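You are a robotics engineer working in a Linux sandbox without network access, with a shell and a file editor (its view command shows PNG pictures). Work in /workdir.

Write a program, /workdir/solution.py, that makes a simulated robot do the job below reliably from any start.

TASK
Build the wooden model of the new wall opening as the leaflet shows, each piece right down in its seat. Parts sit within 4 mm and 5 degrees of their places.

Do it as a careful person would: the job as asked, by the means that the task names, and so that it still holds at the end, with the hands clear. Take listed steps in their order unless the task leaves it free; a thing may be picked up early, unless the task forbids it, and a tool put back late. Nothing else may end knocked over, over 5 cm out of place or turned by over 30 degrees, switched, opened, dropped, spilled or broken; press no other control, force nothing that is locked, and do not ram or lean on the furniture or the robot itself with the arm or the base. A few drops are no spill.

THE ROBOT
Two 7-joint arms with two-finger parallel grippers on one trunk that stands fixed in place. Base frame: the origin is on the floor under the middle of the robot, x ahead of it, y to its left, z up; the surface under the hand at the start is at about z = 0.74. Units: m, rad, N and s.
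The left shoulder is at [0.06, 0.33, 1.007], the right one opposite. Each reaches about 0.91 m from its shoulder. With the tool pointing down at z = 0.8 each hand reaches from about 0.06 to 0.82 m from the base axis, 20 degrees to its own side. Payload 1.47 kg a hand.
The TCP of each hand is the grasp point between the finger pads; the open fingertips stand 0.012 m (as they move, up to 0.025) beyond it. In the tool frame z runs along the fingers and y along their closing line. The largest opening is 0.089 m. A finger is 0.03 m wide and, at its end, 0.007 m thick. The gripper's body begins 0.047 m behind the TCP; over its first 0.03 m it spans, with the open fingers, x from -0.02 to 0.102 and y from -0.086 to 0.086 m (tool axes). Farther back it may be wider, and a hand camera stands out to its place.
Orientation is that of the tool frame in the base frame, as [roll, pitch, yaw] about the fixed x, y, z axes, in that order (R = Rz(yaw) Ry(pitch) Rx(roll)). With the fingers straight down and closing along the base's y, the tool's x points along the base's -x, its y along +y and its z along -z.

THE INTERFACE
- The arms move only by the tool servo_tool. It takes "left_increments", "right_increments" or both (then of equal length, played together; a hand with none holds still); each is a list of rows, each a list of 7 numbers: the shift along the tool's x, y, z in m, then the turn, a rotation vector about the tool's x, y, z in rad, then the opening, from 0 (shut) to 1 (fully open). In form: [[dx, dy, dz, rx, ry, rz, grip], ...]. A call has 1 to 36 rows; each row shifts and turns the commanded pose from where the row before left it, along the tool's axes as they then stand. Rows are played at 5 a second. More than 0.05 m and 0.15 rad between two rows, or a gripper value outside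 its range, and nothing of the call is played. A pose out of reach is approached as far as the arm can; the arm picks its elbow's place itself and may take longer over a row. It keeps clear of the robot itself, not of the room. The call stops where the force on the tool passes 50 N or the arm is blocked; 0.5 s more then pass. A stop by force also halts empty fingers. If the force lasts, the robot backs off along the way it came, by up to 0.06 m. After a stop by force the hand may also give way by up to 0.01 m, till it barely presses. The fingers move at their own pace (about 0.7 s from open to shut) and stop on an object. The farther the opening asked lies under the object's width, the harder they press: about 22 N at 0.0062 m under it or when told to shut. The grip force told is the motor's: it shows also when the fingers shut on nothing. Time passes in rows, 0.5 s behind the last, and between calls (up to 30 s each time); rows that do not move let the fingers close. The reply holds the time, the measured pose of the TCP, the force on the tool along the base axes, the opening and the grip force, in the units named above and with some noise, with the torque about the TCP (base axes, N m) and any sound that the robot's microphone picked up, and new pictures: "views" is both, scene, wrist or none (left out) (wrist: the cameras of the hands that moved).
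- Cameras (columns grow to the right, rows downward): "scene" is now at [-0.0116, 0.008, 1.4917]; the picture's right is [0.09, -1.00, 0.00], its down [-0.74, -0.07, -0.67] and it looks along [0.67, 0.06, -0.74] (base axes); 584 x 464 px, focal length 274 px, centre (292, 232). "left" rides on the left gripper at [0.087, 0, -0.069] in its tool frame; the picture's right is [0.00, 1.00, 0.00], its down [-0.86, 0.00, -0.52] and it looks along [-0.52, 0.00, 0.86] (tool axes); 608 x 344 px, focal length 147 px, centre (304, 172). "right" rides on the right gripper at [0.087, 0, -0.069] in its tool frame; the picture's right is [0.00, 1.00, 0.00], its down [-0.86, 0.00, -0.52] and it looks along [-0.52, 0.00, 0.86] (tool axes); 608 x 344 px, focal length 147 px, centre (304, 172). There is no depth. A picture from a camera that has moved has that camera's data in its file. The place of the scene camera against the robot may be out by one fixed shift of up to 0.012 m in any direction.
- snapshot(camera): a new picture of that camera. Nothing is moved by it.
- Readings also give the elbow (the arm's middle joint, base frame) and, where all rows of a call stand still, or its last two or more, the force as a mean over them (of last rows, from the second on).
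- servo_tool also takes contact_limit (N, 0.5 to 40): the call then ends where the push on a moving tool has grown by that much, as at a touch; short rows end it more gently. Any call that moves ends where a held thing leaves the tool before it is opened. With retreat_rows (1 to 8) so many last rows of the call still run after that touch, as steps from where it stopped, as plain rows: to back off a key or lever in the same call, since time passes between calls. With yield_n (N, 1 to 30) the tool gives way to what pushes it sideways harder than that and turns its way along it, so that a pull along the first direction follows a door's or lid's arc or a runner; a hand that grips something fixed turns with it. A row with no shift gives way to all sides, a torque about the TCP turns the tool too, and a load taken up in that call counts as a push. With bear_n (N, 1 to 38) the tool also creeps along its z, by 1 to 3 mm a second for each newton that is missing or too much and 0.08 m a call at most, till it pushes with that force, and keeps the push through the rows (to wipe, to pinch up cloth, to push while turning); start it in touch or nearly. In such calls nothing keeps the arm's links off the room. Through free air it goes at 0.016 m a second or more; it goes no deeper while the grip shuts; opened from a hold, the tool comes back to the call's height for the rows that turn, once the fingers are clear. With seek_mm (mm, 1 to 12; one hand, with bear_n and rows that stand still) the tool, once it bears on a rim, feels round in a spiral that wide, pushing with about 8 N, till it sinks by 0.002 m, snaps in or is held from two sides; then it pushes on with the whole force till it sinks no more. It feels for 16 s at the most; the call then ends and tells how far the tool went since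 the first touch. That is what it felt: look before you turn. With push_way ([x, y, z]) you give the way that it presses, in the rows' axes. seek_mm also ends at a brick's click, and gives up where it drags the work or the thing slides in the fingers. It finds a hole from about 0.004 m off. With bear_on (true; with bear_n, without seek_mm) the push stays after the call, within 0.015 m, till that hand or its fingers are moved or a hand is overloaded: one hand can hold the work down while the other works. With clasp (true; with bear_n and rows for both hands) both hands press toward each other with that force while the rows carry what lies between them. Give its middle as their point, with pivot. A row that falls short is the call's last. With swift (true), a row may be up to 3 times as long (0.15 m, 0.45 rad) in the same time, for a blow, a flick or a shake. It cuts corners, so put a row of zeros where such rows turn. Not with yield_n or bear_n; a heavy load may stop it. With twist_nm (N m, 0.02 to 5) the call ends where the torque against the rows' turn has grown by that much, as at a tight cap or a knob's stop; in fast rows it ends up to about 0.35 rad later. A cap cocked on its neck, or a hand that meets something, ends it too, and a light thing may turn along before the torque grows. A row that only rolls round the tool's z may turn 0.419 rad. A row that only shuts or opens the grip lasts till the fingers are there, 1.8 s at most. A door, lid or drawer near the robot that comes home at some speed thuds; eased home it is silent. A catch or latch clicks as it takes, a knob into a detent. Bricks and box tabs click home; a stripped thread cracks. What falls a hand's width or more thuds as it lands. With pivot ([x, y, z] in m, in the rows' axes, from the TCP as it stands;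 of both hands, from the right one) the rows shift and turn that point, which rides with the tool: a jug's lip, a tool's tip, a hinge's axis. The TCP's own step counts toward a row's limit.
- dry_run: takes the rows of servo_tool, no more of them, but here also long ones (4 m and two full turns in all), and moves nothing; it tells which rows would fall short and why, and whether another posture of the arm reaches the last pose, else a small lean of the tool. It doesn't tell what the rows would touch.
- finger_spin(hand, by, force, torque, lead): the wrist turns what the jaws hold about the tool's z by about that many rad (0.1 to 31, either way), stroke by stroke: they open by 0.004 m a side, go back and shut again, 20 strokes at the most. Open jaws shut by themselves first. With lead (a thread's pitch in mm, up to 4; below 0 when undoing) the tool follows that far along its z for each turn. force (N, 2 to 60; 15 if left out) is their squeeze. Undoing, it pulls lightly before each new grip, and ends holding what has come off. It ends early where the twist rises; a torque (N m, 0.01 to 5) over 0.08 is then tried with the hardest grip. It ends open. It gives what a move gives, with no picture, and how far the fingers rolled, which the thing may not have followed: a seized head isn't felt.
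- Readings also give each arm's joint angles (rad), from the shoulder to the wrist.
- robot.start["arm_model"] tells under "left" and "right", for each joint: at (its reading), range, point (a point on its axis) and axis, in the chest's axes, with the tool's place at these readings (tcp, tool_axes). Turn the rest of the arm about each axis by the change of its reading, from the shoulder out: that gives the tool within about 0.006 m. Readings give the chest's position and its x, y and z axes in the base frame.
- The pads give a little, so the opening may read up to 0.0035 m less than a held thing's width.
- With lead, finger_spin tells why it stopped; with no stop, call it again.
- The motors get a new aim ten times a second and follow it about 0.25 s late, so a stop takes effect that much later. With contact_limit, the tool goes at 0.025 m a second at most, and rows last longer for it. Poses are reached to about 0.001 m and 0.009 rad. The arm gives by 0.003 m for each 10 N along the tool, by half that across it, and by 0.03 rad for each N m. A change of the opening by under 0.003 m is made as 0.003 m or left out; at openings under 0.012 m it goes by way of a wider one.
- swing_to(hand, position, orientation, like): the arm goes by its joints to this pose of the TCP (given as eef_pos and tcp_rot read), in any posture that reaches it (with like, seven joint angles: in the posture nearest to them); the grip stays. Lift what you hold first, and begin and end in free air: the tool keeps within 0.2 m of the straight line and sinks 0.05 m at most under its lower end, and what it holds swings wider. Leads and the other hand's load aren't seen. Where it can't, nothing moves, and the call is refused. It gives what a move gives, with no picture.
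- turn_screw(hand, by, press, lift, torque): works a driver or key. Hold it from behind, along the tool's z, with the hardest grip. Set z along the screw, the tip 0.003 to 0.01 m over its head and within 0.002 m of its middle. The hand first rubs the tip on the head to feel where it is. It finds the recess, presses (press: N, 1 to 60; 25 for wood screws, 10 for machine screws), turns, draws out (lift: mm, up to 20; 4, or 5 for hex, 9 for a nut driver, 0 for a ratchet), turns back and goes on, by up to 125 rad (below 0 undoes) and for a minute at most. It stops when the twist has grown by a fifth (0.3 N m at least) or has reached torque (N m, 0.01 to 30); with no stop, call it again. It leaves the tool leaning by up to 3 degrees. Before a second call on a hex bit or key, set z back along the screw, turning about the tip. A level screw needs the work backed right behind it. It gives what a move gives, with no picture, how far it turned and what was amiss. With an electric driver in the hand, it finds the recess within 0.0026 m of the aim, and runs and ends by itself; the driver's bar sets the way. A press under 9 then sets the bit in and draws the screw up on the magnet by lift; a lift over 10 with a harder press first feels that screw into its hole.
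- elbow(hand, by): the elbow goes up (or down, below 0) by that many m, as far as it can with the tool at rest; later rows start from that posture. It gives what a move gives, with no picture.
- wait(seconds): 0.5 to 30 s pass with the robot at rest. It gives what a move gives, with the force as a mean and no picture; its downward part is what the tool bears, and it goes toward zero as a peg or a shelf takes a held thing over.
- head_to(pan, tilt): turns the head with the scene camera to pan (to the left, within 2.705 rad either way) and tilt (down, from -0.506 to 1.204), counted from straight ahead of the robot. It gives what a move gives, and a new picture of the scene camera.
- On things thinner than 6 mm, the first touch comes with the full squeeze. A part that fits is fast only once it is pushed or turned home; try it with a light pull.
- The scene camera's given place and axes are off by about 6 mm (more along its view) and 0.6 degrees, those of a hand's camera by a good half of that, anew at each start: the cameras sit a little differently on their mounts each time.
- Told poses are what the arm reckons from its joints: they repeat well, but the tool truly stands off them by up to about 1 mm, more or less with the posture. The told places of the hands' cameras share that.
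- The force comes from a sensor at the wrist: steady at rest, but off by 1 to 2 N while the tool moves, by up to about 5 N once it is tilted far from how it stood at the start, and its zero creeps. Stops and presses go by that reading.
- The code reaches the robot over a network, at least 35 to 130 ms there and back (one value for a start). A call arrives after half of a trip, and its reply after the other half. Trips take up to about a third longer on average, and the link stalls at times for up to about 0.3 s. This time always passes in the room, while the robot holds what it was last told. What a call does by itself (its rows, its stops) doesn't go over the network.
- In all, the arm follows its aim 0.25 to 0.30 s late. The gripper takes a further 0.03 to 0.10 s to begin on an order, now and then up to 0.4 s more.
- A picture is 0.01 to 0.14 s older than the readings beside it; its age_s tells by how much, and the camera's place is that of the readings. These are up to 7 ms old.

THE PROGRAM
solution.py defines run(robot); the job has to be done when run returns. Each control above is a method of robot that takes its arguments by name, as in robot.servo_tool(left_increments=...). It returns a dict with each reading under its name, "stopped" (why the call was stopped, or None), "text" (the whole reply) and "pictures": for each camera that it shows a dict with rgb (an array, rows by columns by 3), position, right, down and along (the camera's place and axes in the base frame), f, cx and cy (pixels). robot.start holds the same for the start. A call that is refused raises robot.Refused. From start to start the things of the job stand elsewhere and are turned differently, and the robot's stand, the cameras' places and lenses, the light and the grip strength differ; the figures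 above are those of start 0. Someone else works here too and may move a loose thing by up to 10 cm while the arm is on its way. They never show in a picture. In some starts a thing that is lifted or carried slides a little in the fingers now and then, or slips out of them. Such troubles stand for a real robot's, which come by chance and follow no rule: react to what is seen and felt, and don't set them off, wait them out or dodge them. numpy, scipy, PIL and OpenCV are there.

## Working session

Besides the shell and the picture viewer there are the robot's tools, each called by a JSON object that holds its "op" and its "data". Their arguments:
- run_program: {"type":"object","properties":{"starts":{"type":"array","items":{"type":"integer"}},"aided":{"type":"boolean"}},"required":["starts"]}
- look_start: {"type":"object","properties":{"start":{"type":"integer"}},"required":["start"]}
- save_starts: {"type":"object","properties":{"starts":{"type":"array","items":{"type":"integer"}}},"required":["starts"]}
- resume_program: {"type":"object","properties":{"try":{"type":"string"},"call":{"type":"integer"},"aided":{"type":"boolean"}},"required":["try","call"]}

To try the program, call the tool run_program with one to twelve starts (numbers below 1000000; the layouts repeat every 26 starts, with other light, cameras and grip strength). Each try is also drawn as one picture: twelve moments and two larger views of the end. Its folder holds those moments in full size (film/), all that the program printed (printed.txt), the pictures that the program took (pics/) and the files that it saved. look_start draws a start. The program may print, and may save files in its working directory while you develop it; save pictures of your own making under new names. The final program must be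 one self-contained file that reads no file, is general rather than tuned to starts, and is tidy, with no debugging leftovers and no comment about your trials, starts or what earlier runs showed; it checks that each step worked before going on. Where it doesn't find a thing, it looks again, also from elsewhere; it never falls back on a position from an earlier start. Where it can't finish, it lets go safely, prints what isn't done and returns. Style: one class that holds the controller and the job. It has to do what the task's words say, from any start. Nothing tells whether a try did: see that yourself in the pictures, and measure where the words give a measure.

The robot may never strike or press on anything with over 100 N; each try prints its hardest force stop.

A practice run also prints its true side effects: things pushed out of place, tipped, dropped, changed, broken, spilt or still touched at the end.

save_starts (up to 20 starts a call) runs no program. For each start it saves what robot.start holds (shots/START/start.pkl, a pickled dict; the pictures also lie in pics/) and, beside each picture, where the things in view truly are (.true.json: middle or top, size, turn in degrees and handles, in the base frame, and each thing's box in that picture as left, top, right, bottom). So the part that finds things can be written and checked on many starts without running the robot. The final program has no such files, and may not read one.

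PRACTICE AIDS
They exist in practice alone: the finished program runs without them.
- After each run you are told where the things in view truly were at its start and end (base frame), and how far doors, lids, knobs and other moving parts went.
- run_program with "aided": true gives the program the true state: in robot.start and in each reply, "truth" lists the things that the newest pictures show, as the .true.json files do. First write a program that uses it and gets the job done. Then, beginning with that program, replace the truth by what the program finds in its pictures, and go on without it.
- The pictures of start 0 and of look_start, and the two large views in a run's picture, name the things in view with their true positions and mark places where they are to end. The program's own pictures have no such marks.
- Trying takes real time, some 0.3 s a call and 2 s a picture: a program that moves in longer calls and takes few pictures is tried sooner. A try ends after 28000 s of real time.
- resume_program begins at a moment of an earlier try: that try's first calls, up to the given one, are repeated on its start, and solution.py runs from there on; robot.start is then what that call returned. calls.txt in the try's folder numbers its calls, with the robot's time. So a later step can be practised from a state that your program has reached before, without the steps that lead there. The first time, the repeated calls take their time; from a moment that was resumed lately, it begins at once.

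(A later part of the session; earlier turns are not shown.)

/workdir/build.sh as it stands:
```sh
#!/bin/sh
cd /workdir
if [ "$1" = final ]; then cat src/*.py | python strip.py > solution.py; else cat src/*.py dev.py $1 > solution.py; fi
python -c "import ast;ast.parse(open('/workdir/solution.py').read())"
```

```bash
cd /workdir && cat src/e_plan.py
```

```text
    # ---- planning

    def seat_frame(self, seat):
        return self.frame(self.base) @ seat.local

    def seat_frames(self, seat):
        frame = self.seat_frame(seat)
        return [frame] if seat.kind == "plate" else [frame, frame @ HALF_TURN]

    def next_seat(self, kind):
        return next((seat for seat in self.seats if seat.kind == kind and seat.piece is None), None)

    def loose(self):
        return [thing for thing in self.of_kind(*SPECS) if thing.parent is None]

    def spare(self, kind):
        return [piece for piece in self.of_kind(kind) if piece.seat is None]

    def stray(self, piece):
        """Whether a piece lies askew or on a wrong face."""
        return piece.parent is None and piece.local[2, 2] < 0.97

    def stray_grips(self, piece):
        """Ways to take a stray piece: the fingers shut level, across its length, and come as low as they can."""
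        frame, outer, obstacles = self.frame(piece), piece.shape, self.obstacles([piece])
        axis, body, result = frame[:3, outer.along], self.solids([(frame, outer.boxes)]), []
        for flip, share, tilt in itertools.product((0, 1), np.linspace(-1, 1, 9), (-0.25, 0.0, 0.25, 0.5, 0.75)):
            along = share * (outer.size[outer.along] / 2 - 0.004)
            point = apply(frame, outer.middle) + along * axis
            tool = tool_pose(point, math.atan2(axis[1], axis[0]) + flip * math.pi, tilt)
            sides = apply(inverse(tool), apply(frame, outer.corners))[:, 1]
            width = round(float(np.ptp(sides)), 3)
            tool = tool @ pose((0.0, (sides.max() + sides.min()) / 2, -fingertip(width)))
            opening = width + PICK_GAP * 0.75
            for depth in np.arange(0.012, -0.016 * abs(math.sin(tilt)), -0.0015):
                balls = carried(raised(tool, -depth), hand_balls(opening))
                if min(self.gaps(balls, obstacles).min(), (balls[:, 2] - balls[:, 3]).min() - self.table) > 0.0021:
                    if min(self.gaps(carried(raised(tool, height), HAND_BODY), body).min() for height in (-depth, 0.04, 0.08)) > 0.004:
                        result.append(Record(cost=100 * (0.012 - depth) + 10 * abs(along) + 2 * (abs(share) == 1), proper=False, width=width,
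                                             tool=inverse(frame) @ raised(tool, -depth), swing=np.eye(4), opening=opening))
                    break
        return sorted(result, key=lambda grip: grip.cost)

    def grips(self, piece, far):
        return self.stray_grips(piece) if self.stray(piece) else grips_for(piece.kind, far)

    def stance_cost(self, hand, tool, heights, opening, obstacles):
        """What it costs to come straight down on a tool pose from these heights."""
        tools = [raised(tool, height) for height in heights]
        cost = max(self.strain(hand, each) for each in tools)
        if cost < math.inf:
            room = self.clearance(hand, tools, hand_balls(opening), obstacles, table=False)
            cost += math.inf if room < 0.002 else 100 * max(0.0, 0.012 - room)
        return cost

    def pick_pose(self, piece, grip):
        return self.frame(piece) @ grip.swing @ grip.tool

    def pick_cost(self, hand, piece, grip, obstacles):
        tool = self.pick_pose(piece, grip)
        cost = self.stance_cost(hand, tool, (0.0, 0.025, 0.05), grip.opening, obstacles)
        if cost < math.inf and piece.parent is None:
            swung = carried(self.frame(piece) @ grip.swing, piece.shape.balls)
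            way_in = [self.within_reach(hand, tool, tool[2, 3] + height) for height in (0.1, 0.15, 0.2, 0.26)]
            cost += 150 * max(0.0, 0.015 - self.clearance(hand, way_in, hand_balls(grip.opening), obstacles))
            cost += math.inf if abs(yaw_of(grip.swing)) > 0.1 and self.gaps(swung, obstacles).min() < 0.008 else 0.0
        return cost + 2 * sum(each == hand and np.abs(tried - tool).max() < 0.012 for each, tried in self.tried)

    def place_cost(self, hand, kind, tool, width, obstacles):
        return self.stance_cost(hand, tool, (0.0, 0.025, SPECS[kind].depth + 0.025), width + PLACE_GAP, obstacles)

    def seating(self, hand, seat, grip, obstacles):
        """The cost and the frame of the better way round to put a piece in a seat, with the tool there on the piece."""
        return min(((self.place_cost(hand, seat.kind, frame @ grip, SPECS[seat.kind].width, obstacles), frame)
                    for frame in self.seat_frames(seat)), key=lambda entry: entry[0])

    def best_transfer(self, piece, goals, far=False, pick=True):
        """The cheapest hand and grip to take a piece (if pick) and bring it to one of the goal frames (if any)."""
        obstacles, best = self.obstacles([piece]), Record(cost=math.inf)
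        for grip in self.grips(piece, far) if pick else grips_for(piece.kind, far):
            if grip.cost > best.cost or (goals and not grip.proper):
                break
            for hand in HANDS:
                cost = grip.cost + (self.pick_cost(hand, piece, grip, obstacles) if pick else 0.0)
                for goal in goals or [None]:
                    total = cost
                    if goal is not None and cost < best.cost:
                        total += self.place_cost(hand, piece.kind, goal @ grip.tool, grip.width, obstacles)
                    if total < best.cost:
                        best = Record(cost=total, hand=hand, piece=piece, grip=grip, goal=goal)
        return best

    def plan_for(self, seat):
        """The best piece and grip for a seat. A piece that can't go there in one move is first to be laid elsewhere."""
        plans = [self.best_transfer(piece, self.seat_frames(seat)) for piece in self.spare(seat.kind)] + [Record(cost=math.inf)]
        for piece in self.spare(seat.kind) if min(plan.cost for plan in plans) > DETOUR else ():
            if seat.kind not in STUDS or self.stray(piece):
                cost = self.best_transfer(piece, [], far=True).cost + self.best_transfer(piece, self.seat_frames(seat), pick=False).cost
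                plans.append(Record(cost=DETOUR + cost, piece=piece, goal=None))
        return min(plans, key=lambda plan: plan.cost)

    def rehearse(self, stand, cleared=()):
        """Thinks the build through with the model at that stand: its cost, and the pieces to fetch beforehand."""
        kept = [(thing, thing.parent, thing.local, thing.seat) for thing in self.things]
        self.base.local = stand
        for piece in cleared:
            piece.local = raised(piece.local, -2.0)
        cost, fetch = 0.0, []
        for seat in self.seats:
            if seat.piece is None:
                piece = next((piece for piece in cleared if piece.kind == seat.kind and piece.seat is None), None)
                plan = self.best_transfer(piece, self.seat_frames(seat), pick=False) if piece else self.plan_for(seat)
                cost += min(plan.cost, HOPELESS)
                if plan.cost < math.inf:
                    fetch += [plan.piece] * (plan.goal is None)
                    plan.piece.parent, plan.piece.local, plan.piece.seat = self.base, seat.local, seat
        for thing, *state in kept:
            thing.parent, thing.local, thing.seat = state
        return cost, fetch

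    def footprint(self, thing):
        return apply(self.frame(thing), thing.shape.points)[:, :2]

    def room_along(self, way, points):
        """For each shift of the model on its way, how far its floor stays from these points on the table."""
        offsets = (points - self.base.local[:2, 3] - way[:, None, :2]) @ self.base.local[:2, :2]
        return np.linalg.norm(np.maximum(np.abs(offsets) - self.base.shape.high[:2], 0.0), axis=2).min(1)

    def ways_to(self, shift):
        """The straight way for the model and those round a corner, as shifts a short step apart."""
        for corner in (shift / 2, shift * (1, 0, 0), shift * (1, 0.5, 0), shift * (0, 1, 0)):
            legs = [np.linspace(start, end, 2 + int(np.linalg.norm(end - start) / 0.025))
                    for start, end in ((np.zeros(3), corner), (corner, shift))]
            yield np.concatenate([legs[0], legs[1][1:]])

    def approaches(self, piece):
        """The cheapest picks of a piece if the model were not there, each with the balls that the arm then fills."""
        obstacles, result = self.obstacles([piece, self.base]), []
        for grip, hand in itertools.product(self.grips(piece, True), HANDS):
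            cost = grip.cost + self.pick_cost(hand, piece, grip, obstacles)
            if cost < math.inf:
                tool = self.pick_pose(piece, grip)
                tools = [self.within_reach(hand, tool, tool[2, 3] + height) for height in (0.0, 0.07, 0.15, 0.23)]
                result.append((cost, self.placed(hand, tools, hand_balls(grip.opening)[::3])))
        return sorted(result, key=lambda entry: entry[0])[:25]

    def awkwardness(self, stand, approaches):
        """A quick guess at how hard the build is with the model at that stand."""
        frame, cost = self.anchor(None) @ stand, 0.0
        nearer = min(HANDS, key=lambda hand: abs(self.shoulder[hand][1] - self.rack.local[1, 3]))
        for seat in self.seats:
            tools = [raised(frame @ seat.local @ grip.tool, SPECS[seat.kind].depth + 0.025) for grip in grips_for(seat.kind, False)[:6]]
            stretches = [self.posture(hand, tool).stretch for hand in ([nearer] if seat.kind in STUDS else HANDS) for tool in tools]
            cost += 30 * max(0.0, min(stretches) - 0.58) * (seat.piece is None)
        model = self.solids([(frame, self.base.shape.boxes)])
        for picks in approaches:
            cost += min([HOPELESS] + [price + 300 * max(0.0, 0.02 - self.gaps(balls, model).min()) for price, balls in picks])
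        return cost

    def choose_stand(self):
        """A way to slide the model so that every piece is easily reached, with the pieces that lie in that way."""
        here = self.base.local
        best = Record(cost=self.rehearse(here)[0], way=None, cleared=[])
        reach = [(piece, self.best_transfer(piece, [], far=True).cost) for piece in self.loose()]
        hard = [piece for piece, cost in reach if cost > 1.5]
        self.note("stand here", best.cost, len(hard))
        if best.cost < 12 and not hard:
            return best
        approaches = [self.approaches(piece) for piece in hard]
        fixed = np.concatenate([self.clutter] + [self.footprint(thing) for thing in self.of_kind("rack", "leaflet")])
        options = []
        for x, y in itertools.product(np.arange(0.35, 0.71, 0.035), np.arange(-0.245, 0.25, 0.035)):
            shift, choices = np.r_[(x, y) - here[:2, 3], 0.0], []
            for way in self.ways_to(shift) if np.linalg.norm(shift) > 0.04 else ():
                lengths = np.r_[0.0, np.cumsum(np.linalg.norm(np.diff(way, axis=0), axis=1))]
                room = self.room_along(way, fixed)
                if (room >= np.minimum(0.025, room[0] - 0.003 + 0.1 * lengths)).all():
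                    rooms = [self.room_along(way, self.footprint(piece)) for piece, _ in reach]
                    cleared = [entry for entry, room in zip(reach, rooms) if room[1:].min() < min(0.02, room[0]) or room[-1] < 0.03]
                    effort = DETOUR + 10 * lengths[-1] + sum(DETOUR + cost for _, cost in cleared)
                    choices.append(Record(way=way, cleared=[piece for piece, _ in cleared], effort=effort))
            option = min(choices, key=lambda each: each.effort, default=None)
            if option and option.effort < best.cost:
                option.guess = option.effort + self.awkwardness(shifted(here, shift), approaches)
                options.append(option)
        for option in sorted(options, key=lambda each: each.guess)[:6]:
            option.cost = option.effort + self.rehearse(shifted(here, option.way[-1]), option.cleared)[0]
            self.note("stand", (here[:3, 3] + option.way[-1])[:2], len(option.cleared), option.guess, option.cost)
            if option.cost < best.cost:
                best = option
        return best

    def bare_places(self, piece, way=None, rest=np.eye(4)):
        """Frames for a piece laid on the table in that rest, clear of the model's way, the handiest first."""
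        obstacles, places = self.obstacles([piece]), []
        for x, y, yaw in itertools.product(np.arange(0.27, 0.62, 0.04), np.arange(-0.48, 0.52, 0.04), np.arange(4) * math.pi / 4):
            place = flat_pose(x, y, self.table, yaw)
            balls = carried(place @ rest, piece.shape.balls)
            room = self.gaps(balls, obstacles).min()
            if way is not None:
                room = min(room, self.room_along(way, balls[:, :2]).min() - 0.02)
            if room > 0.035 and np.linalg.norm(balls[::3, None, :2] - self.clutter, axis=2).min(initial=1.0) > 0.04:
                span = min(abs(np.linalg.norm(place[:2, 3] - self.shoulder[hand][:2]) - 0.42) for hand in HANDS)
                places.append((3 * span + 10 * max(0.0, 0.09 - room) + 0.5 * distance(place, self.frame(piece)), place))
        return [place for _, place in sorted(places, key=lambda entry: entry[0])]

    def plan_stowing(self, piece, way=None):
        """A transfer of a piece to a bare place on the table from which it is easily taken."""
        easiest, seat = self.best_transfer(piece, [], far=True).cost, self.next_seat(piece.kind)
        if easiest == math.inf:
            raise Trouble("the %s is out of reach" % piece.kind)
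        parent, here, stand = piece.parent, piece.local, self.base.local
        plans = [Record(cost=math.inf)]
        for frame in self.bare_places(piece, way)[:80]:
            self.attach(piece, None, frame)
            self.base.local = stand if way is None else shifted(stand, way[-1])
            onward = self.best_transfer(piece, self.seat_frames(seat)).cost - self.best_transfer(piece, self.seat_frames(seat), pick=False).cost
            piece.parent, piece.local, self.base.local = parent, here, stand
            if onward < DETOUR - 1:
                plans.append(self.best_transfer(piece, [frame, frame @ HALF_TURN], far=True))
                plans[-1].cost += onward
                if plans[-1].cost < easiest + 0.7 or len(plans) > 12:
                    break
        best = min(plans, key=lambda plan: plan.cost)
        if best.cost == math.inf:
            raise Trouble("no room on the table for the %s" % piece.kind)
        return best

    def plan_laying(self, hand, piece, way=None):
        """A frame on a bare place, if possible within reach of both hands, to lay a held piece down however it is held."""
        x, _, z = piece.local[:3, piece.shape.along]
        tilt = (math.atan2(z, x) + 0.7) % math.pi - 0.7
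        tool = tool_pose((0.0, 0.0, 0.0), 0.0, min(max(tilt, -0.25), 0.9))
        middle, hand_itself = apply(tool @ piece.local, piece.shape.middle), carried(tool, hand_balls(self.state[hand + "_opening"]))
        lowest = min(apply(tool @ piece.local, piece.shape.corners)[:, 2].min(), (hand_itself[:, 2] - hand_itself[:, 3]).min())
        rest, obstacles, options = pose((-middle[0], -middle[1], -lowest)) @ tool @ piece.local, self.obstacles(), []
        for rank, place in enumerate(self.bare_places(piece, way, rest)):
            for frame in (place @ rest, place @ HALF_TURN @ rest):
                tool = frame @ inverse(piece.local)
                cost = 0.003 * rank + self.stance_cost(hand, tool, (0.0, 0.05, 0.1), self.state[hand + "_opening"] + PICK_GAP, obstacles)
                options.append((cost + min(2.0, self.strain(OTHER[hand], tool)), frame))
        cost, frame = min(options, key=lambda option: option[0], default=(math.inf, None))
        if cost == math.inf:
            raise Trouble("no room on the table for the %s" % piece.kind)
        return frame

    def plan_handover(self, giver, piece, local, width):
        """A meeting of the hands in mid-air at which the other one gets a proper grip on a piece that the giver holds so."""
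        taker, seat, obstacles = OTHER[giver], self.next_seat(piece.kind), self.obstacles([piece])
        giving, best = hand_balls(width + PLACE_GAP), Record(cost=math.inf)
        loaded = np.concatenate([giving, carried(local, piece.shape.balls)])
        for grip, turn in itertools.product(grips_for(piece.kind, False), symmetries(piece.kind)):
            second = local @ turn @ grip.tool
            if grip.cost > best.cost or not -0.75 < second[2, 2] < 0.55:
                continue
            taking = np.concatenate([carried(second @ pose((0.0, 0.0, -back)), hand_balls(grip.opening)) for back in (0.0, 0.025)])
            room = (np.linalg.norm(taking[:, None, :3] - giving[:, :3], axis=2) - taking[:, 3:] - giving[:, 3]).min()
            if room < 0.004:
                continue
            onward = self.seating(taker, seat, grip.tool, obstacles)[0]
            cost = grip.cost + 100 * max(0.0, 0.012 - room) + (onward if piece.kind in STUDS else min(onward, DETOUR))
            side, up = (vector / np.linalg.norm(vector) for vector in ((second[:3, 2] - (0, 0, 1)) * SIDE[giver], -second[:3, 2] - (0, 0, 1)))
            for place in MEETING_PLACES if cost < best.cost else ():
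                tool = place @ pose(matrix=[np.cross(side, up), side, up]) @ pose(-second[:3, 3] / 2)
                total = cost + place[2, 3] + self.strain(giver, tool) + self.strain(taker, tool @ second)
                if total < best.cost and self.clearance(giver, [tool], np.concatenate([loaded, taking]), obstacles) > 0.05:
                    best = Record(cost=total, giver=giver, piece=piece, turn=turn, grip=grip, tool=tool)
        return best

    def plan_rescue(self, piece):
        """The pick of a stray piece from which it is best handed over."""
        obstacles, best = self.obstacles([piece]), Record(cost=math.inf)
        picks = [Record(cost=grip.cost + self.pick_cost(hand, piece, grip, obstacles), hand=hand, piece=piece, grip=grip)
                 for grip in self.stray_grips(piece) for hand in HANDS]
        for pick in sorted(picks, key=lambda each: each.cost)[:60]:
            if pick.cost + 1.0 < best.cost:
                pick.cost += min(3 * DETOUR, self.plan_handover(pick.hand, piece, inverse(pick.grip.tool), pick.grip.width).cost)
                best = min(best, pick, key=lambda each: each.cost)
        return best

    def plan_pull(self, way):
        """A grip on the wall's top from which a hand can pull the model along its way, or the first part of it."""
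        frame, best = self.frame(self.base), Record(cost=math.inf)
        obstacles = self.solids([(self.frame(thing), thing.shape.boxes) for thing in self.things if thing is not self.base])
        rolls = (0.0, 0.15, 0.3, 0.45) if way[1] @ frame[:3, 1] < 0 else (0.0,)
        for along, flip, tilt, roll in itertools.product(np.linspace(-0.14, 0.14, 9), (0, 1), (0.0, 0.2, 0.4, 0.6), rolls):
            place = (along, 0.069, 0.238 - (0.005 if roll else 0.018))
            tool = frame @ tool_pose(place, flip * math.pi, tilt, roll * (1 - 2 * flip))
            for hand, stroke in itertools.product(HANDS, [way[:4]] if roll or abs(along) > 0.08 else [way, way[:len(way) // 2 + 1]]):
                cost = 100 * along ** 2 + tilt + 6 * roll + 2 * (len(stroke) < len(way))
                if cost < best.cost:
                    cost += self.stance_cost(hand, tool, (0.0, 0.03, 0.065), 0.06, obstacles)
                if cost < best.cost:
                    cost += max(self.stance_cost(hand, shifted(tool, shift), (0.0, 0.065), 0.06, obstacles) for shift in stroke[::-2])
                if cost < best.cost:
                    best = Record(cost=cost, hand=hand, grip=inverse(frame) @ tool, stroke=stroke, roll=roll)
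        if best.cost == math.inf:
            raise Trouble("the model is out of reach")
        return best
```

```bash
cd /workdir && head -c 29000 src/f_job.py
```

```text
    # ---- finding things

    def lookouts(self, hand):
        """Tool poses high over the bench; their differing headings also show how the camera sits on the hand."""
        side = SIDE[hand]
        return [tool_pose((x, y * side, z), heading * side, tilt) for x, y, z, heading, tilt in
                ((0.42, 0.27, 1.10, 0.0, 0.54), (0.74, 0.18, 1.10, -0.25, 0.6), (0.56, 0.04, 1.09, -1.9, 0.3), (0.50, 0.14, 1.09, 1.35, 0.3))]

    def view_from(self, hand, tool, slack=0.0):
        self.use(hand)
        self.travel(hand, tool, slack)
        return self.look(hand)

    def bench_views(self):
        return [self.view_from(hand, tool, slack=0.1) for hand in HANDS for tool in self.lookouts(hand)]

    def views_round(self, point, radius=0.15):
        """Pictures straight down from four sides of a point."""
        stops = []
        for offset in np.array([(-1, 0), (0, 1), (1, 0), (0, -1)]) * radius:
            x, y = np.clip(point[:2] + offset, (0.28, -0.6), (0.9, 0.6))
            hand = HANDS[int(y < 0 if abs(y) > 0.12 else point[1] < 0)]
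            stops.append((hand, self.within_reach(hand, tool_pose((x - 0.04, y, 0.0), self.bearing(hand, (x, y)), 0.55), 1.07)))
        return [self.view_from(hand, tool, slack=0.1) for hand, tool in sorted(stops, key=lambda stop: stop[0])]

    def survey(self):
        self.things = []
        for hand in HANDS:
            self.move(hand, raised(self.aim[hand], max(0.0, 1.12 - self.aim[hand][2, 3])))
        views = self.bench_views()
        if not self.take_stock(views) and not self.take_stock(views + self.views_round(np.array([0.6, -0.1]), 0.25)):
            raise Trouble("the model or the rack of studs can't be found")

    def take_stock(self, views):
        """Finds the things on the bench and how the cameras sit; tells whether the model and the rack are there."""
        self.things = []
        self.base = self.discover(views, "base", least=0.35)
        if self.base:
            self.fit(views, [self.base], ON_TABLE, (4, 3, 2), calibrate=True)
        self.rack = self.base and self.discover(views, "rack", least=0.45)
        if not self.rack:
            return False
        for kind in ("leaflet", "plate", "header") + ("joist",) * len(NOTCHES):
            self.discover(views, kind)
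        support = self.fit(views, self.of_kind("base", "rack", "plate", "header", "joist"), ON_TABLE, (2, 2, 1.5, 1.5), calibrate=True)
        self.tint = {hand: np.median([view.tint for view in views if view.hand == hand], axis=0) for hand in HANDS}
        xs, ys = np.arange(*BENCH[:2], 0.01), np.arange(*BENCH[2:], 0.01)
        bare = cv2.blur(self.plan_view(views, "table", 0.0, xs, ys, unseen=1.0), (3, 3))
        bare[:, :3] = bare[0] = bare[-1] = 0.0
        rows, columns = np.nonzero(bare[::2, ::2] < 0.3)
        balls = np.c_[xs[2 * columns], ys[2 * rows], np.full(len(rows), self.table), np.zeros(len(rows))]
        self.clutter = balls[self.gaps(balls, self.obstacles()) > 0.04, :2]
        self.note("survey", support, self.mount)
        return True

    def missing(self):
        return [kind for kind in SPECS for _ in range(sum(seat.kind == kind for seat in self.seats) - len(self.of_kind(kind)))]

    def hunt(self):
        """Looks for the pieces that are missing: round where one was last seen, then over the whole bench."""
        views, hint, self.last_seen = [], self.last_seen, None
        if hint is not None and self.missing():
            views = self.views_round(hint)
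            self.find_missing(views, np.repeat(hint[:2], 2) + (-0.3, 0.3, -0.3, 0.3))
        if self.missing():
            views += self.bench_views()
            self.find_missing(views, BENCH)
        for place in ((0.75, 0.25), (0.75, -0.25), (0.4, 0.35), (0.4, -0.35)):
            if self.missing():
                self.find_missing(self.views_round(np.array(place)), np.repeat(place, 2) + (-0.3, 0.3, -0.3, 0.3))

    def find_missing(self, views, area):
        for piece in self.loose():
            match, count = self.paint_match(views, piece)
            if count > 40 and match < 0.2:
                self.forget(piece)
        for kind in self.missing():
            piece = self.locate(views, kind, area)
            for seat in self.seats if piece else ():
                if seat.kind == kind and seat.piece is None and piece.seat is None and self.sits(piece, seat):
                    self.seat_piece(piece, seat)

    def sits(self, piece, seat):
        """Whether a piece is in a seat, either way round."""
        change = min((inverse(frame) @ self.frame(piece) for frame in self.seat_frames(seat)), key=lambda each: -each[0, 0])
        miss = apply(change, piece.shape.middle) - piece.shape.middle
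        self.note("sits", piece.kind, miss * 1000, rotvec(change[:3, :3]) * 1000)
        return np.linalg.norm(miss) < 0.004 and abs(miss[2]) < 0.003 and np.linalg.norm(rotvec(change[:3, :3])) < 0.06

    def seat_piece(self, piece, seat):
        piece.parent, piece.local, piece.seat, seat.piece = self.base, seat.local, seat, piece

    def find_again(self, thing, view):
        """Searches for a thing on the table in the picture at hand, then from all round."""
        if thing.kind in PATTERNS and not self.stray(thing) and self.search([view], thing, near=True, least=0.7):
            return
        if thing.kind in SPECS:
            self.lose(thing)
            return
        views = self.views_round(self.frame(thing)[:3, 3])
        if not self.search(views, thing, near=True, least=0.45) and not self.search(views + self.bench_views(), thing, least=0.45):
            raise Trouble("the %s can't be found" % thing.kind)

    def confirm(self, view, thing):
        """Refines the place of a thing that rests on something. If it is no longer there, finds it and gives False."""
        before, fits = thing.local, []
        for bonus, reaches in ((0.05, (2, 1.5)), (0.0, (5, 4, 3, 2, 1.5))):
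            thing.local = before
            quality = self.settle([view], thing, reaches, paint=thing.kind in SPECS and not self.stray(thing))
            fits.append((quality + bonus, thing.local))
        quality, thing.local = max(fits, key=lambda entry: entry[0])
        self.note("confirm", thing.kind, fits[0][0] - 0.05, fits[1][0], (thing.local - before)[:2, 3] * 1000, round(wrap(yaw_of(thing.local) - yaw_of(before)) * 1000))
        if quality > (0.5 if self.stray(thing) else 0.62):
            return True
        thing.local = before
        self.find_again(thing, view)
        return False

    def refine_seated(self, views, piece, play=1.0):
        """Fits a piece that stands in another, within the play that it has there."""
        leeway = np.array([5e-4, 5e-4, 3e-4, 0.01, 0.01, 0.02] if piece.kind in STUDS else [0.002, 0.002, 0.001, 0.01, 0.005, 0.01])
        before = piece.local
        support = self.fit(views, [piece], play * leeway)
        change = inverse(before) @ piece.local
        self.note("refine", piece.kind, support, self.in_sight, (change[:3, 3] * 1000).round(1), (rotvec(change[:3, :3]) * 1000).round(0))
        return support

    def check_seat(self, views, seat):
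        """Makes sure that the pictures show a seat's piece right down in it, as far as they show it at all."""
        piece = seat.piece
        support = self.refine_seated(views, piece, play=2.0)
        good = self.in_sight < 10 or (support > 0.35 and self.sits(piece, seat))
        piece.local = seat.local
        if not good:
            self.lose(piece)
            raise Trouble("the %s is not down in its seat" % piece.kind)

    # ---- handling

    def take(self, plan):
        """Picks a piece up. Gives False if it was not where the plan had it."""
        hand, piece, grip = plan.hand, plan.piece, plan.grip
        self.note("take", piece.kind, hand, plan.cost, math.acos(-self.pick_pose(piece, grip)[2, 2]), yaw_of(grip.swing), grip.tool[:3, 3])
        self.tried.append((hand, self.pick_pose(piece, grip)))
        self.use(hand)
        self.opening[hand] = grip.opening
        hover = raised(self.pick_pose(piece, grip), 0.05)
        self.straighten(hand, hover)
        view = self.view_from(hand, hover)
        if not self.confirm(view, piece.parent or piece):
            return False
        if piece.parent and self.refine_seated([view], piece) < 0.35:
            self.lose(piece)
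            return False
        self.close_on(hand, piece, grip, np.array([0.0, 0.0, 1.0]))
        self.tried.pop()
        stopped = self.move(hand, raised(self.aim[hand], 0.035), step=0.005, contact_limit=8)
        if stopped:
            raise Trouble("the %s did not come up: %s" % (piece.kind, stopped))
        return True

    def close_on(self, hand, piece, grip, side):
        """Comes at a piece from that side and shuts the fingers on it."""
        target = self.pick_pose(piece, grip)
        aim = self.aim[hand] @ inverse(self.tool(hand)) @ target
        if self.move(hand, shifted(aim, 0.045 * side), shifted(aim, 0.002 * side), step=0.005, contact_limit=6):
            if distance(self.tool(hand), target) > 0.004:
                raise Trouble("the fingers met something")
            self.move(hand, shifted(self.aim[hand], 0.001 * side))
        else:
            self.steer(hand, target, PADS[None], 0.002 if piece.parent is None else 0.0008)
        self.set_fingers(hand, 0.0)
        self.note("shut", self.state[hand + "_opening"] * 1000, self.force(hand))
        if not (grip.width - 0.004 if grip.proper else 0.006) < self.state[hand + "_opening"] < grip.width + 0.004:
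            raise Trouble("the fingers missed the %s" % piece.kind)
        self.clasp(hand, piece, grip)

    def clasp(self, hand, piece, grip):
        """The pads square a piece and centre it between them."""
        local = inverse(self.tool(hand)) @ self.frame(piece)
        fitting = np.flatnonzero(np.abs(piece.shape.size - self.state[hand + "_opening"]) < 0.004)
        if len(fitting):
            across = max(local[:3, fitting].T, key=lambda axis: abs(axis[1]))
            local = turned(PADS, alignment(across, np.array([0.0, 1.0, 0.0]))) @ local
        sides = apply(local, piece.shape.corners)[:, 1]
        local[1, 3] -= (sides.max() + sides.min()) / 2
        piece.parent, piece.local, piece.proper = hand, local, grip.proper

    def hand_over(self, plan):
        giver, taker, piece, grip = plan.giver, OTHER[plan.giver], plan.piece, plan.grip
        self.note("hand over", plan.cost, plan.tool[:3, 2:].T, grip.tool[:3, 3])
        piece.local = piece.local @ plan.turn
        self.use(giver)
        self.travel(giver, plan.tool)
        self.opening[taker] = grip.opening
        self.travel(taker, self.pick_pose(piece, grip) @ pose((0.0, 0.0, -0.055)))
        before = piece.local
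        support = self.settle([self.look(taker)], piece, (7, 5, 4, 3, 2, 1.5), ANYHOW / 2, paint=False)
        self.note("seen", support, (inverse(before) @ piece.local)[:3, 3] * 1000, rotvec((inverse(before) @ piece.local)[:3, :3]) * 1000)
        if support < 0.35:
            raise Trouble("the %s is not in the %s hand as it should be" % (piece.kind, giver))
        self.close_on(taker, piece, grip, -self.tool(taker)[:3, 2])
        self.draw_back(giver)
        self.park(giver)

    def draw_back(self, hand):
        """Opens an empty hand a little and backs it out along its fingers."""
        if self.opening[hand] == 0:
            self.set_fingers(hand, self.state[hand + "_opening"] + PLACE_GAP)
        self.move(hand, self.aim[hand] @ pose((0.0, 0.0, -0.05)), step=0.005, contact_limit=10)

    def check_grip(self, views, piece):
        """Finds how a piece sits in the fingers from pictures of that hand; the last one is from where it is now."""
        views = [Record(**{**vars(views[-1]), "image": view.image}) for view in views]
        before, across = piece.local, SPECS[piece.kind].across
        piece.local = self.likeliest_slide(views, piece) @ piece.local
        leeway = np.array([7e-4, 7e-4, 7e-4, 0.004, 0.004, 0.004])
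        leeway[across], leeway[3 + across] = 3e-4, 0.005 if piece.kind in STUDS else 0.01
        support = self.fit(views, [piece], leeway, (2, 1.5), pose(apply(inverse(piece.local), PADS)))
        change = inverse(before) @ piece.local
        self.note("grip", round(support, 2), (change[:3, 3] * 1000).round(1), (rotvec(change[:3, :3]) * 1000).round(0))

    def bring(self, hand, piece, frame):
        """Carries a piece to a frame in the air, checking the grip on the last bit; gives the picture from there."""
        goal, balls, obstacles = frame @ inverse(piece.local), self.load_balls(hand), self.obstacles()
        heading = goal[:3, 0] * (1, 1, 0) / np.linalg.norm(goal[:2, 0])
        room = min(0.01, self.clearance(hand, [goal], balls, obstacles) - 0.001)
        stops = [shifted(goal, back * heading + (0.0, 0.0, 0.7 * abs(back))) for back in (-0.03, -0.015, 0.03, 0.015)]
        stops = [stop for stop in stops if self.posture(hand, stop).stretch < 0.64 and self.clearance(hand, [stop], balls, obstacles) > room]
        views = [self.view_from(hand, stop) for stop in stops[:2] + [goal]]
        if piece.proper:
            self.check_grip(views, piece)
        return views[-1]

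    def key_points(self, piece):
        """The points of a piece that meet its seat first."""
        if piece.kind in STUDS:
            return np.zeros((1, 3))
        end = np.eye(3)[piece.shape.along] * piece.shape.high
        return np.array([end, -end])

    def lower(self, hand, piece, goal, depth):
        """Lowers a held piece till it touches, slowly where it enters and where it lands; gives the height left."""
        height = self.frame(piece)[2, 3] - goal[2, 3]
        levels = [height]
        while levels[-1] > -0.002:
            levels.append(levels[-1] - (0.004 if 0.006 < levels[-1] < depth - 0.006 else 0.00125))
        stopped = self.move(hand, *[raised(self.aim[hand], level - height) for level in levels], contact_limit=5)
        height = self.frame(piece)[2, 3] - goal[2, 3]
        self.note("down", round(height * 1000, 1), self.force(hand), bool(stopped))
        return height

    def release(self, hand, piece):
        self.attach(piece, None, self.frame(piece))
        self.set_fingers(hand, self.state[hand + "_opening"] + PLACE_GAP)
        self.move(hand, raised(self.aim[hand], 0.05), step=0.015)

    def put_down(self, hand, piece, frame):
        self.note("put down", frame[:3, 3])
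        self.bring(hand, piece, raised(frame, 0.03))
        if not self.move(hand, raised(frame, 0.005) @ inverse(piece.local), step=0.005, contact_limit=3.5):
            self.lower(hand, piece, frame, 0.0)
        self.release(hand, piece)
        self.attach(piece, None, frame)
        self.rest(piece)
        if abs(piece.local[2, piece.shape.along]) > 0.02:
            self.lose(piece)
        else:
            self.confirm(self.look(hand), piece)

    def stow(self, piece, way=None):
        """Lays a piece elsewhere on the table. Gives False if it was not where it was thought to be."""
        plan = self.best_transfer(piece, [], far=True) if self.stray(piece) else self.plan_stowing(piece, way)
        if plan.cost == math.inf:
            raise Trouble("the %s is out of reach" % piece.kind)
        if not self.take(plan):
            return False
        self.put_down(plan.hand, piece, self.plan_laying(plan.hand, piece, way) if plan.goal is None else plan.goal)
        return not self.missing()

    def pull(self, way):
        """Slides the model over the table by its wall, bearing part of its weight so that it doesn't tip."""
        plan = self.plan_pull(way)
        hand = plan.hand
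        self.note("pull", hand, plan.cost, plan.grip[:3, 3], plan.roll, plan.stroke[-1])
        self.use(hand)
        self.opening[hand] = 0.06
        hover = raised(self.frame(self.base) @ plan.grip, 0.065)
        self.straighten(hand, hover)
        if not self.confirm(self.view_from(hand, hover), self.base):
            return
        if self.move(hand, self.frame(self.base) @ plan.grip, step=0.005, contact_limit=6):
            raise Trouble("the fingers met the wall")
        unloaded, start = self.force(hand)[2], self.tool(hand)
        self.set_fingers(hand, 0.0)
        for shift in [np.zeros(3)] * 3 + list(np.diff(plan.stroke, axis=0)):
            lift = np.clip(((4.0 if plan.roll else 8.5) - unloaded + self.force(hand)[2]) / 3000, -0.003, 0.003)
            stopped = self.move(hand, shifted(self.aim[hand], shift + (0.0, 0.0, lift)), step=0.007)
            self.note("  drag", self.force(hand), self.state[hand + "_torque"], self.state[hand + "_opening"] * 1000, (self.tool(hand) - start)[:3, 3] * 1000)
            if stopped or np.linalg.norm(self.force(hand)[:2]) > 16:
                break
        self.base.local = shifted(self.base.local, (self.tool(hand) - start)[:3, 3] * (1, 1, 0))
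        self.move(hand, raised(self.aim[hand], start[2, 3] - self.tool(hand)[2, 3]), step=0.002)
        self.set_fingers(hand, 0.06)
        self.move(hand, raised(self.aim[hand], 0.065), step=0.015)
        self.confirm(self.look(hand), self.base)

    def aim_frame(self, view, seat):
        """Where a piece is to go, given how the pieces that it meets really stand."""
        frame = self.seat_frame(seat)
        shifts = []
        for piece in [each.piece for each in self.seats if each.piece and each.kind == SPECS[seat.kind].meets]:
            nominal = piece.local
            support = self.refine_seated([view], piece)
            point = piece.shape.high * (0, 0, 1) if piece.kind == "long" else apply(inverse(self.frame(self.base) @ nominal), frame[:3, 3])
            shifts += [apply(piece.local, point) - apply(nominal, point)] * (support > 0.45)
            piece.local = nominal
        x, y, _ = np.mean(shifts, axis=0) if shifts else np.zeros(3)
        if seat.kind == "joist":
            return frame @ flat_pose(x / 2, y / 2, 0.0, x / (2 * SHAPES["joist"].high[1]))
        return frame @ pose((x, y, 0.0))

    def insert(self, hand, piece, seat, frame):
        depth, flip = SPECS[piece.kind].depth, inverse(self.seat_frame(seat)) @ frame
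        for offset in RETRIES:
            view = self.bring(hand, piece, raised(self.seat_frame(seat) @ flip, depth + 0.018))
            if not self.confirm(view, self.base):
                return
            goal = self.aim_frame(view, seat) @ pose(offset) @ flip
            entry = raised(goal, depth + 0.003) @ inverse(piece.local)
            self.move(hand, self.aim[hand] @ inverse(self.tool(hand)) @ entry, step=0.005, contact_limit=6)
            self.steer(hand, entry, apply(piece.local, self.key_points(piece)))
            height = self.lower(hand, piece, goal, depth)
            if height < 0.003:
                break
            self.move(hand, raised(self.aim[hand], depth + 0.012 - height), step=0.005, contact_limit=8)
        else:
            self.put_down(hand, piece, self.plan_laying(hand, piece))
            raise Trouble("the %s won't go into its seat" % piece.kind)
        self.release(hand, piece)
        self.seat_piece(piece, seat)
        view = self.look(hand)
        if self.confirm(view, self.base):
            self.check_seat([view], seat)

    # ---- the job

    def arrange(self):
        """Does the next thing that brings the model and the pieces within easy reach; gives False if there is none."""
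        choice = self.choose_stand()
        pieces = choice.cleared if choice.way is not None else [each for each in self.rehearse(self.base.local)[1] if not self.stray(each)]
        if all(self.stow(piece, choice.way) for piece in pieces) and choice.way is not None:
            self.pull(choice.way)
        return choice.way is not None

    def deal_with(self, hand, piece, seat):
        """Puts a held piece into the seat, or else into the other hand or onto the table."""
        if piece.proper and piece.kind == seat.kind:
            cost, frame = self.seating(hand, seat, inverse(piece.local), self.obstacles())
            if cost < math.inf:
                return self.insert(hand, piece, seat, frame)
        elif not piece.proper:
            plan = self.plan_handover(hand, piece, piece.local, self.state[hand + "_opening"])
            if plan.cost < math.inf and self.setbacks < 2:
                return self.hand_over(plan)
        self.setbacks = 0
        return self.put_down(hand, piece, self.plan_laying(hand, piece))

    def advance(self, seat):
        """Does the next thing that brings a piece nearer to a seat."""
        for hand in HANDS:
            if self.held(hand):
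                return self.deal_with(hand, self.held(hand), seat)
        if self.last_seen is not None or not self.spare(seat.kind):
            return self.hunt()
        for piece in self.loose():
            if self.stray(piece) and (piece.kind == seat.kind or piece.kind not in STUDS):
                plan = self.plan_rescue(piece)
                if plan.cost < math.inf:
                    return self.take(plan)
        if self.pulls_left > 0:
            self.pulls_left = self.pulls_left - 1 if self.arrange() else 0
            return None
        plan = self.plan_for(seat)
        if plan.cost == math.inf:
            self.pulls_left = 3
            raise Trouble("no %s within reach" % seat.kind)
        return self.stow(plan.piece) if plan.goal is None else self.take(plan)

    def inspect(self):
        """Looks the whole model over from four sides."""
        views = self.views_round(self.frame(self.base)[:3, 3])
        self.fit(views, [self.base], ON_TABLE)
        for seat in self.seats[::-1]:
            self.check_seat(views, seat)

    def work(self):
        if self.rack is None:
            self.survey()
            self.hunt()
        for seat in self.seats:
            for _ in range(STEPS_PER_SEAT):
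                if seat.piece is None:
                    self.advance(seat)
                    self.setbacks = 0
            if seat.piece is None:
                raise Trouble("the %s doesn't get to its seat" % seat.kind)
        self.inspect()

    def recover(self):
        """Gets both hands clear of whatever they have met."""
        self.setbacks += 1
        for hand in sorted(HANDS, key=lambda each: self.held(each) is not None):
            self.aim[hand] = self.tool(hand)
            if self.held(hand):
                self.move(hand, raised(self.aim[hand], 0.03), step=0.005, contact_limit=10)
            elif self.clearance(hand, [self.aim[hand]], self.load_balls(hand), self.obstacles(hands=[OTHER[hand]])) < 0.04:
                self.draw_back(hand)

    def withdraw(self):
        """Lays down what a hand still holds and takes both hands out of the way."""
        for hand in HANDS:
            if self.held(hand):
                self.put_down(hand, self.held(hand), self.plan_laying(hand, self.held(hand)))
        for hand in HANDS:
            self.park(hand)

    def persist(self, task, tries):
        """Does a task, recovering from troubles; tells whether it got done."""
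        for attempt in range(tries):
            try:
                if attempt:
                    self.recover()
                task()
                return True
            except (Trouble, self.robot.Refused) as trouble:
                print("Trouble: %s." % trouble)
                self.note("TROUBLE", trouble)
        return False

    def build(self):
        done = self.persist(self.work, PATIENCE)
        if not self.persist(self.withdraw, 3):
            print("Not done: the hands are not clear.")
        for seat in self.seats:
            if seat.piece is None:
                print("Not done: the %s at %+.0f mm from the model's middle." % (seat.kind, seat.local[0, 3] / MM))
        print("The model is built." if done else "The model is not finished.")


def run(robot):
    Builder(robot).build()
```

```bash
cd /workdir && tail -c +29001 src/f_job.py; cat dev.py
```

```text
# ---------------- development only ----------------
import pickle,time,sys,traceback,os
np.set_printoptions(precision=3,suppress=True,linewidth=200)
KIND={'model floor and wall':'base','long model stud':'long','model jack stud':'jack','short model stud':'short','model header':'header','model top plate':'plate','model joist':'joist'}
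SEEN={}
class Dev(Builder):
    n=0;shots=0
    def note(self,*w):
        LOG.write('%4d %6.1f '%(self.n,self.state['time_s'])+' '.join(('%.2f'%x if isinstance(x,float) else str(x)) for x in w)+'\n');LOG.flush()
    def call(self,control,**a):
        self.n+=1;r=Builder.call(self,control,**a)
        if r['stopped']: self.note('STOP',r['stopped'].split('; the commanded')[0][:150].replace('the force on the tool changed by as much as was asked','touch'))
        extra={k:x for k,x in r.items() if not any(w in k for w in('eef','tcp_rot','force','torque','opening','joint','elbow','chest','head','time_s','stopped','text','pictures','truth'))}
        if extra: self.note('EXTRA',str(extra)[:300])
        for h in HANDS:
            if h+'_increments' in a and control!='dry_run': TRACE.write('%d %.1f %s rows%d %s q%s el%s F%s w%.1f g%.0f\n'%(self.n,r['time_s'],h[0],len(a[h+'_increments']),r[h+'_eef_pos'],r[h+'_joint angles'],r[h+'_elbow'],r[h+'_wrist_force'],r[h+'_opening']*1000,r[h+'_finger_force']));TRACE.flush()
        return r
    def move(self,hand,*targets,**o):
        r=Builder.move(self,hand,*targets,**o)
        if r=='the arm fell short': self.note('SHORT',[t[:3,3].round(3).tolist() for t in targets[-5:]],self.tool(hand)[:3,3],self.state['text'][:400].replace('\n',' '))
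        return r
    def look(self,hand):
        v=Builder.look(self,hand);self.shots+=1
        me={k:x for k,x in vars(self).items() if k not in('robot','views','recent')};me['state']={k:x for k,x in self.state.items() if k not in('pictures','text')}
        pic=self.state['pictures'][hand]
        pickle.dump((me,hand,dict(pic)),open('look%04d.pkl'%self.n,'wb'))
        for t in self.state.get('truth') or []:
            k=KIND.get(t['name']);c=np.array(t['centre'])
            L=[(np.linalg.norm(apply(self.frame(u),u.shape.middle)-c),u.number,u) for u in self.of_kind(k)]
            if L:
                d,_,u=min(L)
                if (d>.0028 or u.parent in HANDS) and (d,t['tilt'])!=SEEN.get(u.number) and not SEEN.update({u.number:(d,t['tilt'])}): self.note('   truth',k,u.number,'held' if u.parent in HANDS else '',((c-apply(self.frame(u),u.shape.middle))*1000).round(1),'tilt',t['tilt'],'dyaw %.1f'%((t['yaw']-math.degrees(yaw_of(self.frame(u)))+90)%180-90))
        return v
    def survey(self):
        Builder.survey(self);E=[]
        for t in self.state.get('truth') or []:
            L=[np.array(t['centre'])[:2]-self.frame(u)[:2,3] for u in self.of_kind(KIND.get(t['name']))]
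            if L: E.append(min(L,key=np.linalg.norm))
        if E: self.note('calibration',np.mean(E,0)*1000,np.std(E,0)*1000)
    def verdict(self):
        T=[]
        for tilt in (0.85,):
            for t in self.call('head_to',pan=0.0,tilt=tilt).get('truth') or []: T.append(t)
        B=[t for t in T if 'floor' in t['name']]
        if not B: return
        M=self.frame(self.base);out=[]
        for s in self.seats:
            c=apply(M@s.local,SHAPES[s.kind].middle)
            L=[(np.linalg.norm(t['centre']-c),i) for i,t in enumerate(T) if KIND.get(t['name'])==s.kind]
            out.append('%.0f/%d'%(min(L)[0]*1000,T[min(L)[1]]['tilt']) if L else '?')
        self.note('seat errors',*out)
def run(robot):
    global LOG,TRACE
    TRACE=open('trace.txt','w');LOG=open('log.txt','w');b=Dev(robot);t0=time.time()
    try: b.build()
    except Exception as e:
        LOG.write(traceback.format_exc());print('EXC',repr(e),traceback.format_exc().splitlines()[-3].strip()[:80])
    try: b.verdict()
    except Exception as e: print(repr(e))
    print('real %.0f s, cpu %.0f, looks %d'%(time.time()-t0,time.process_time(),b.shots))
```

```bash
cd /workdir && ./build.sh && ls runs | tail -15
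```

```text
014_start6
015_start6
016_start0
016_start16
016_start3
017_start0
017_start1
017_start10
017_start11
017_start14
017_start19
017_start2
017_start5
017_start7
017_start9
```

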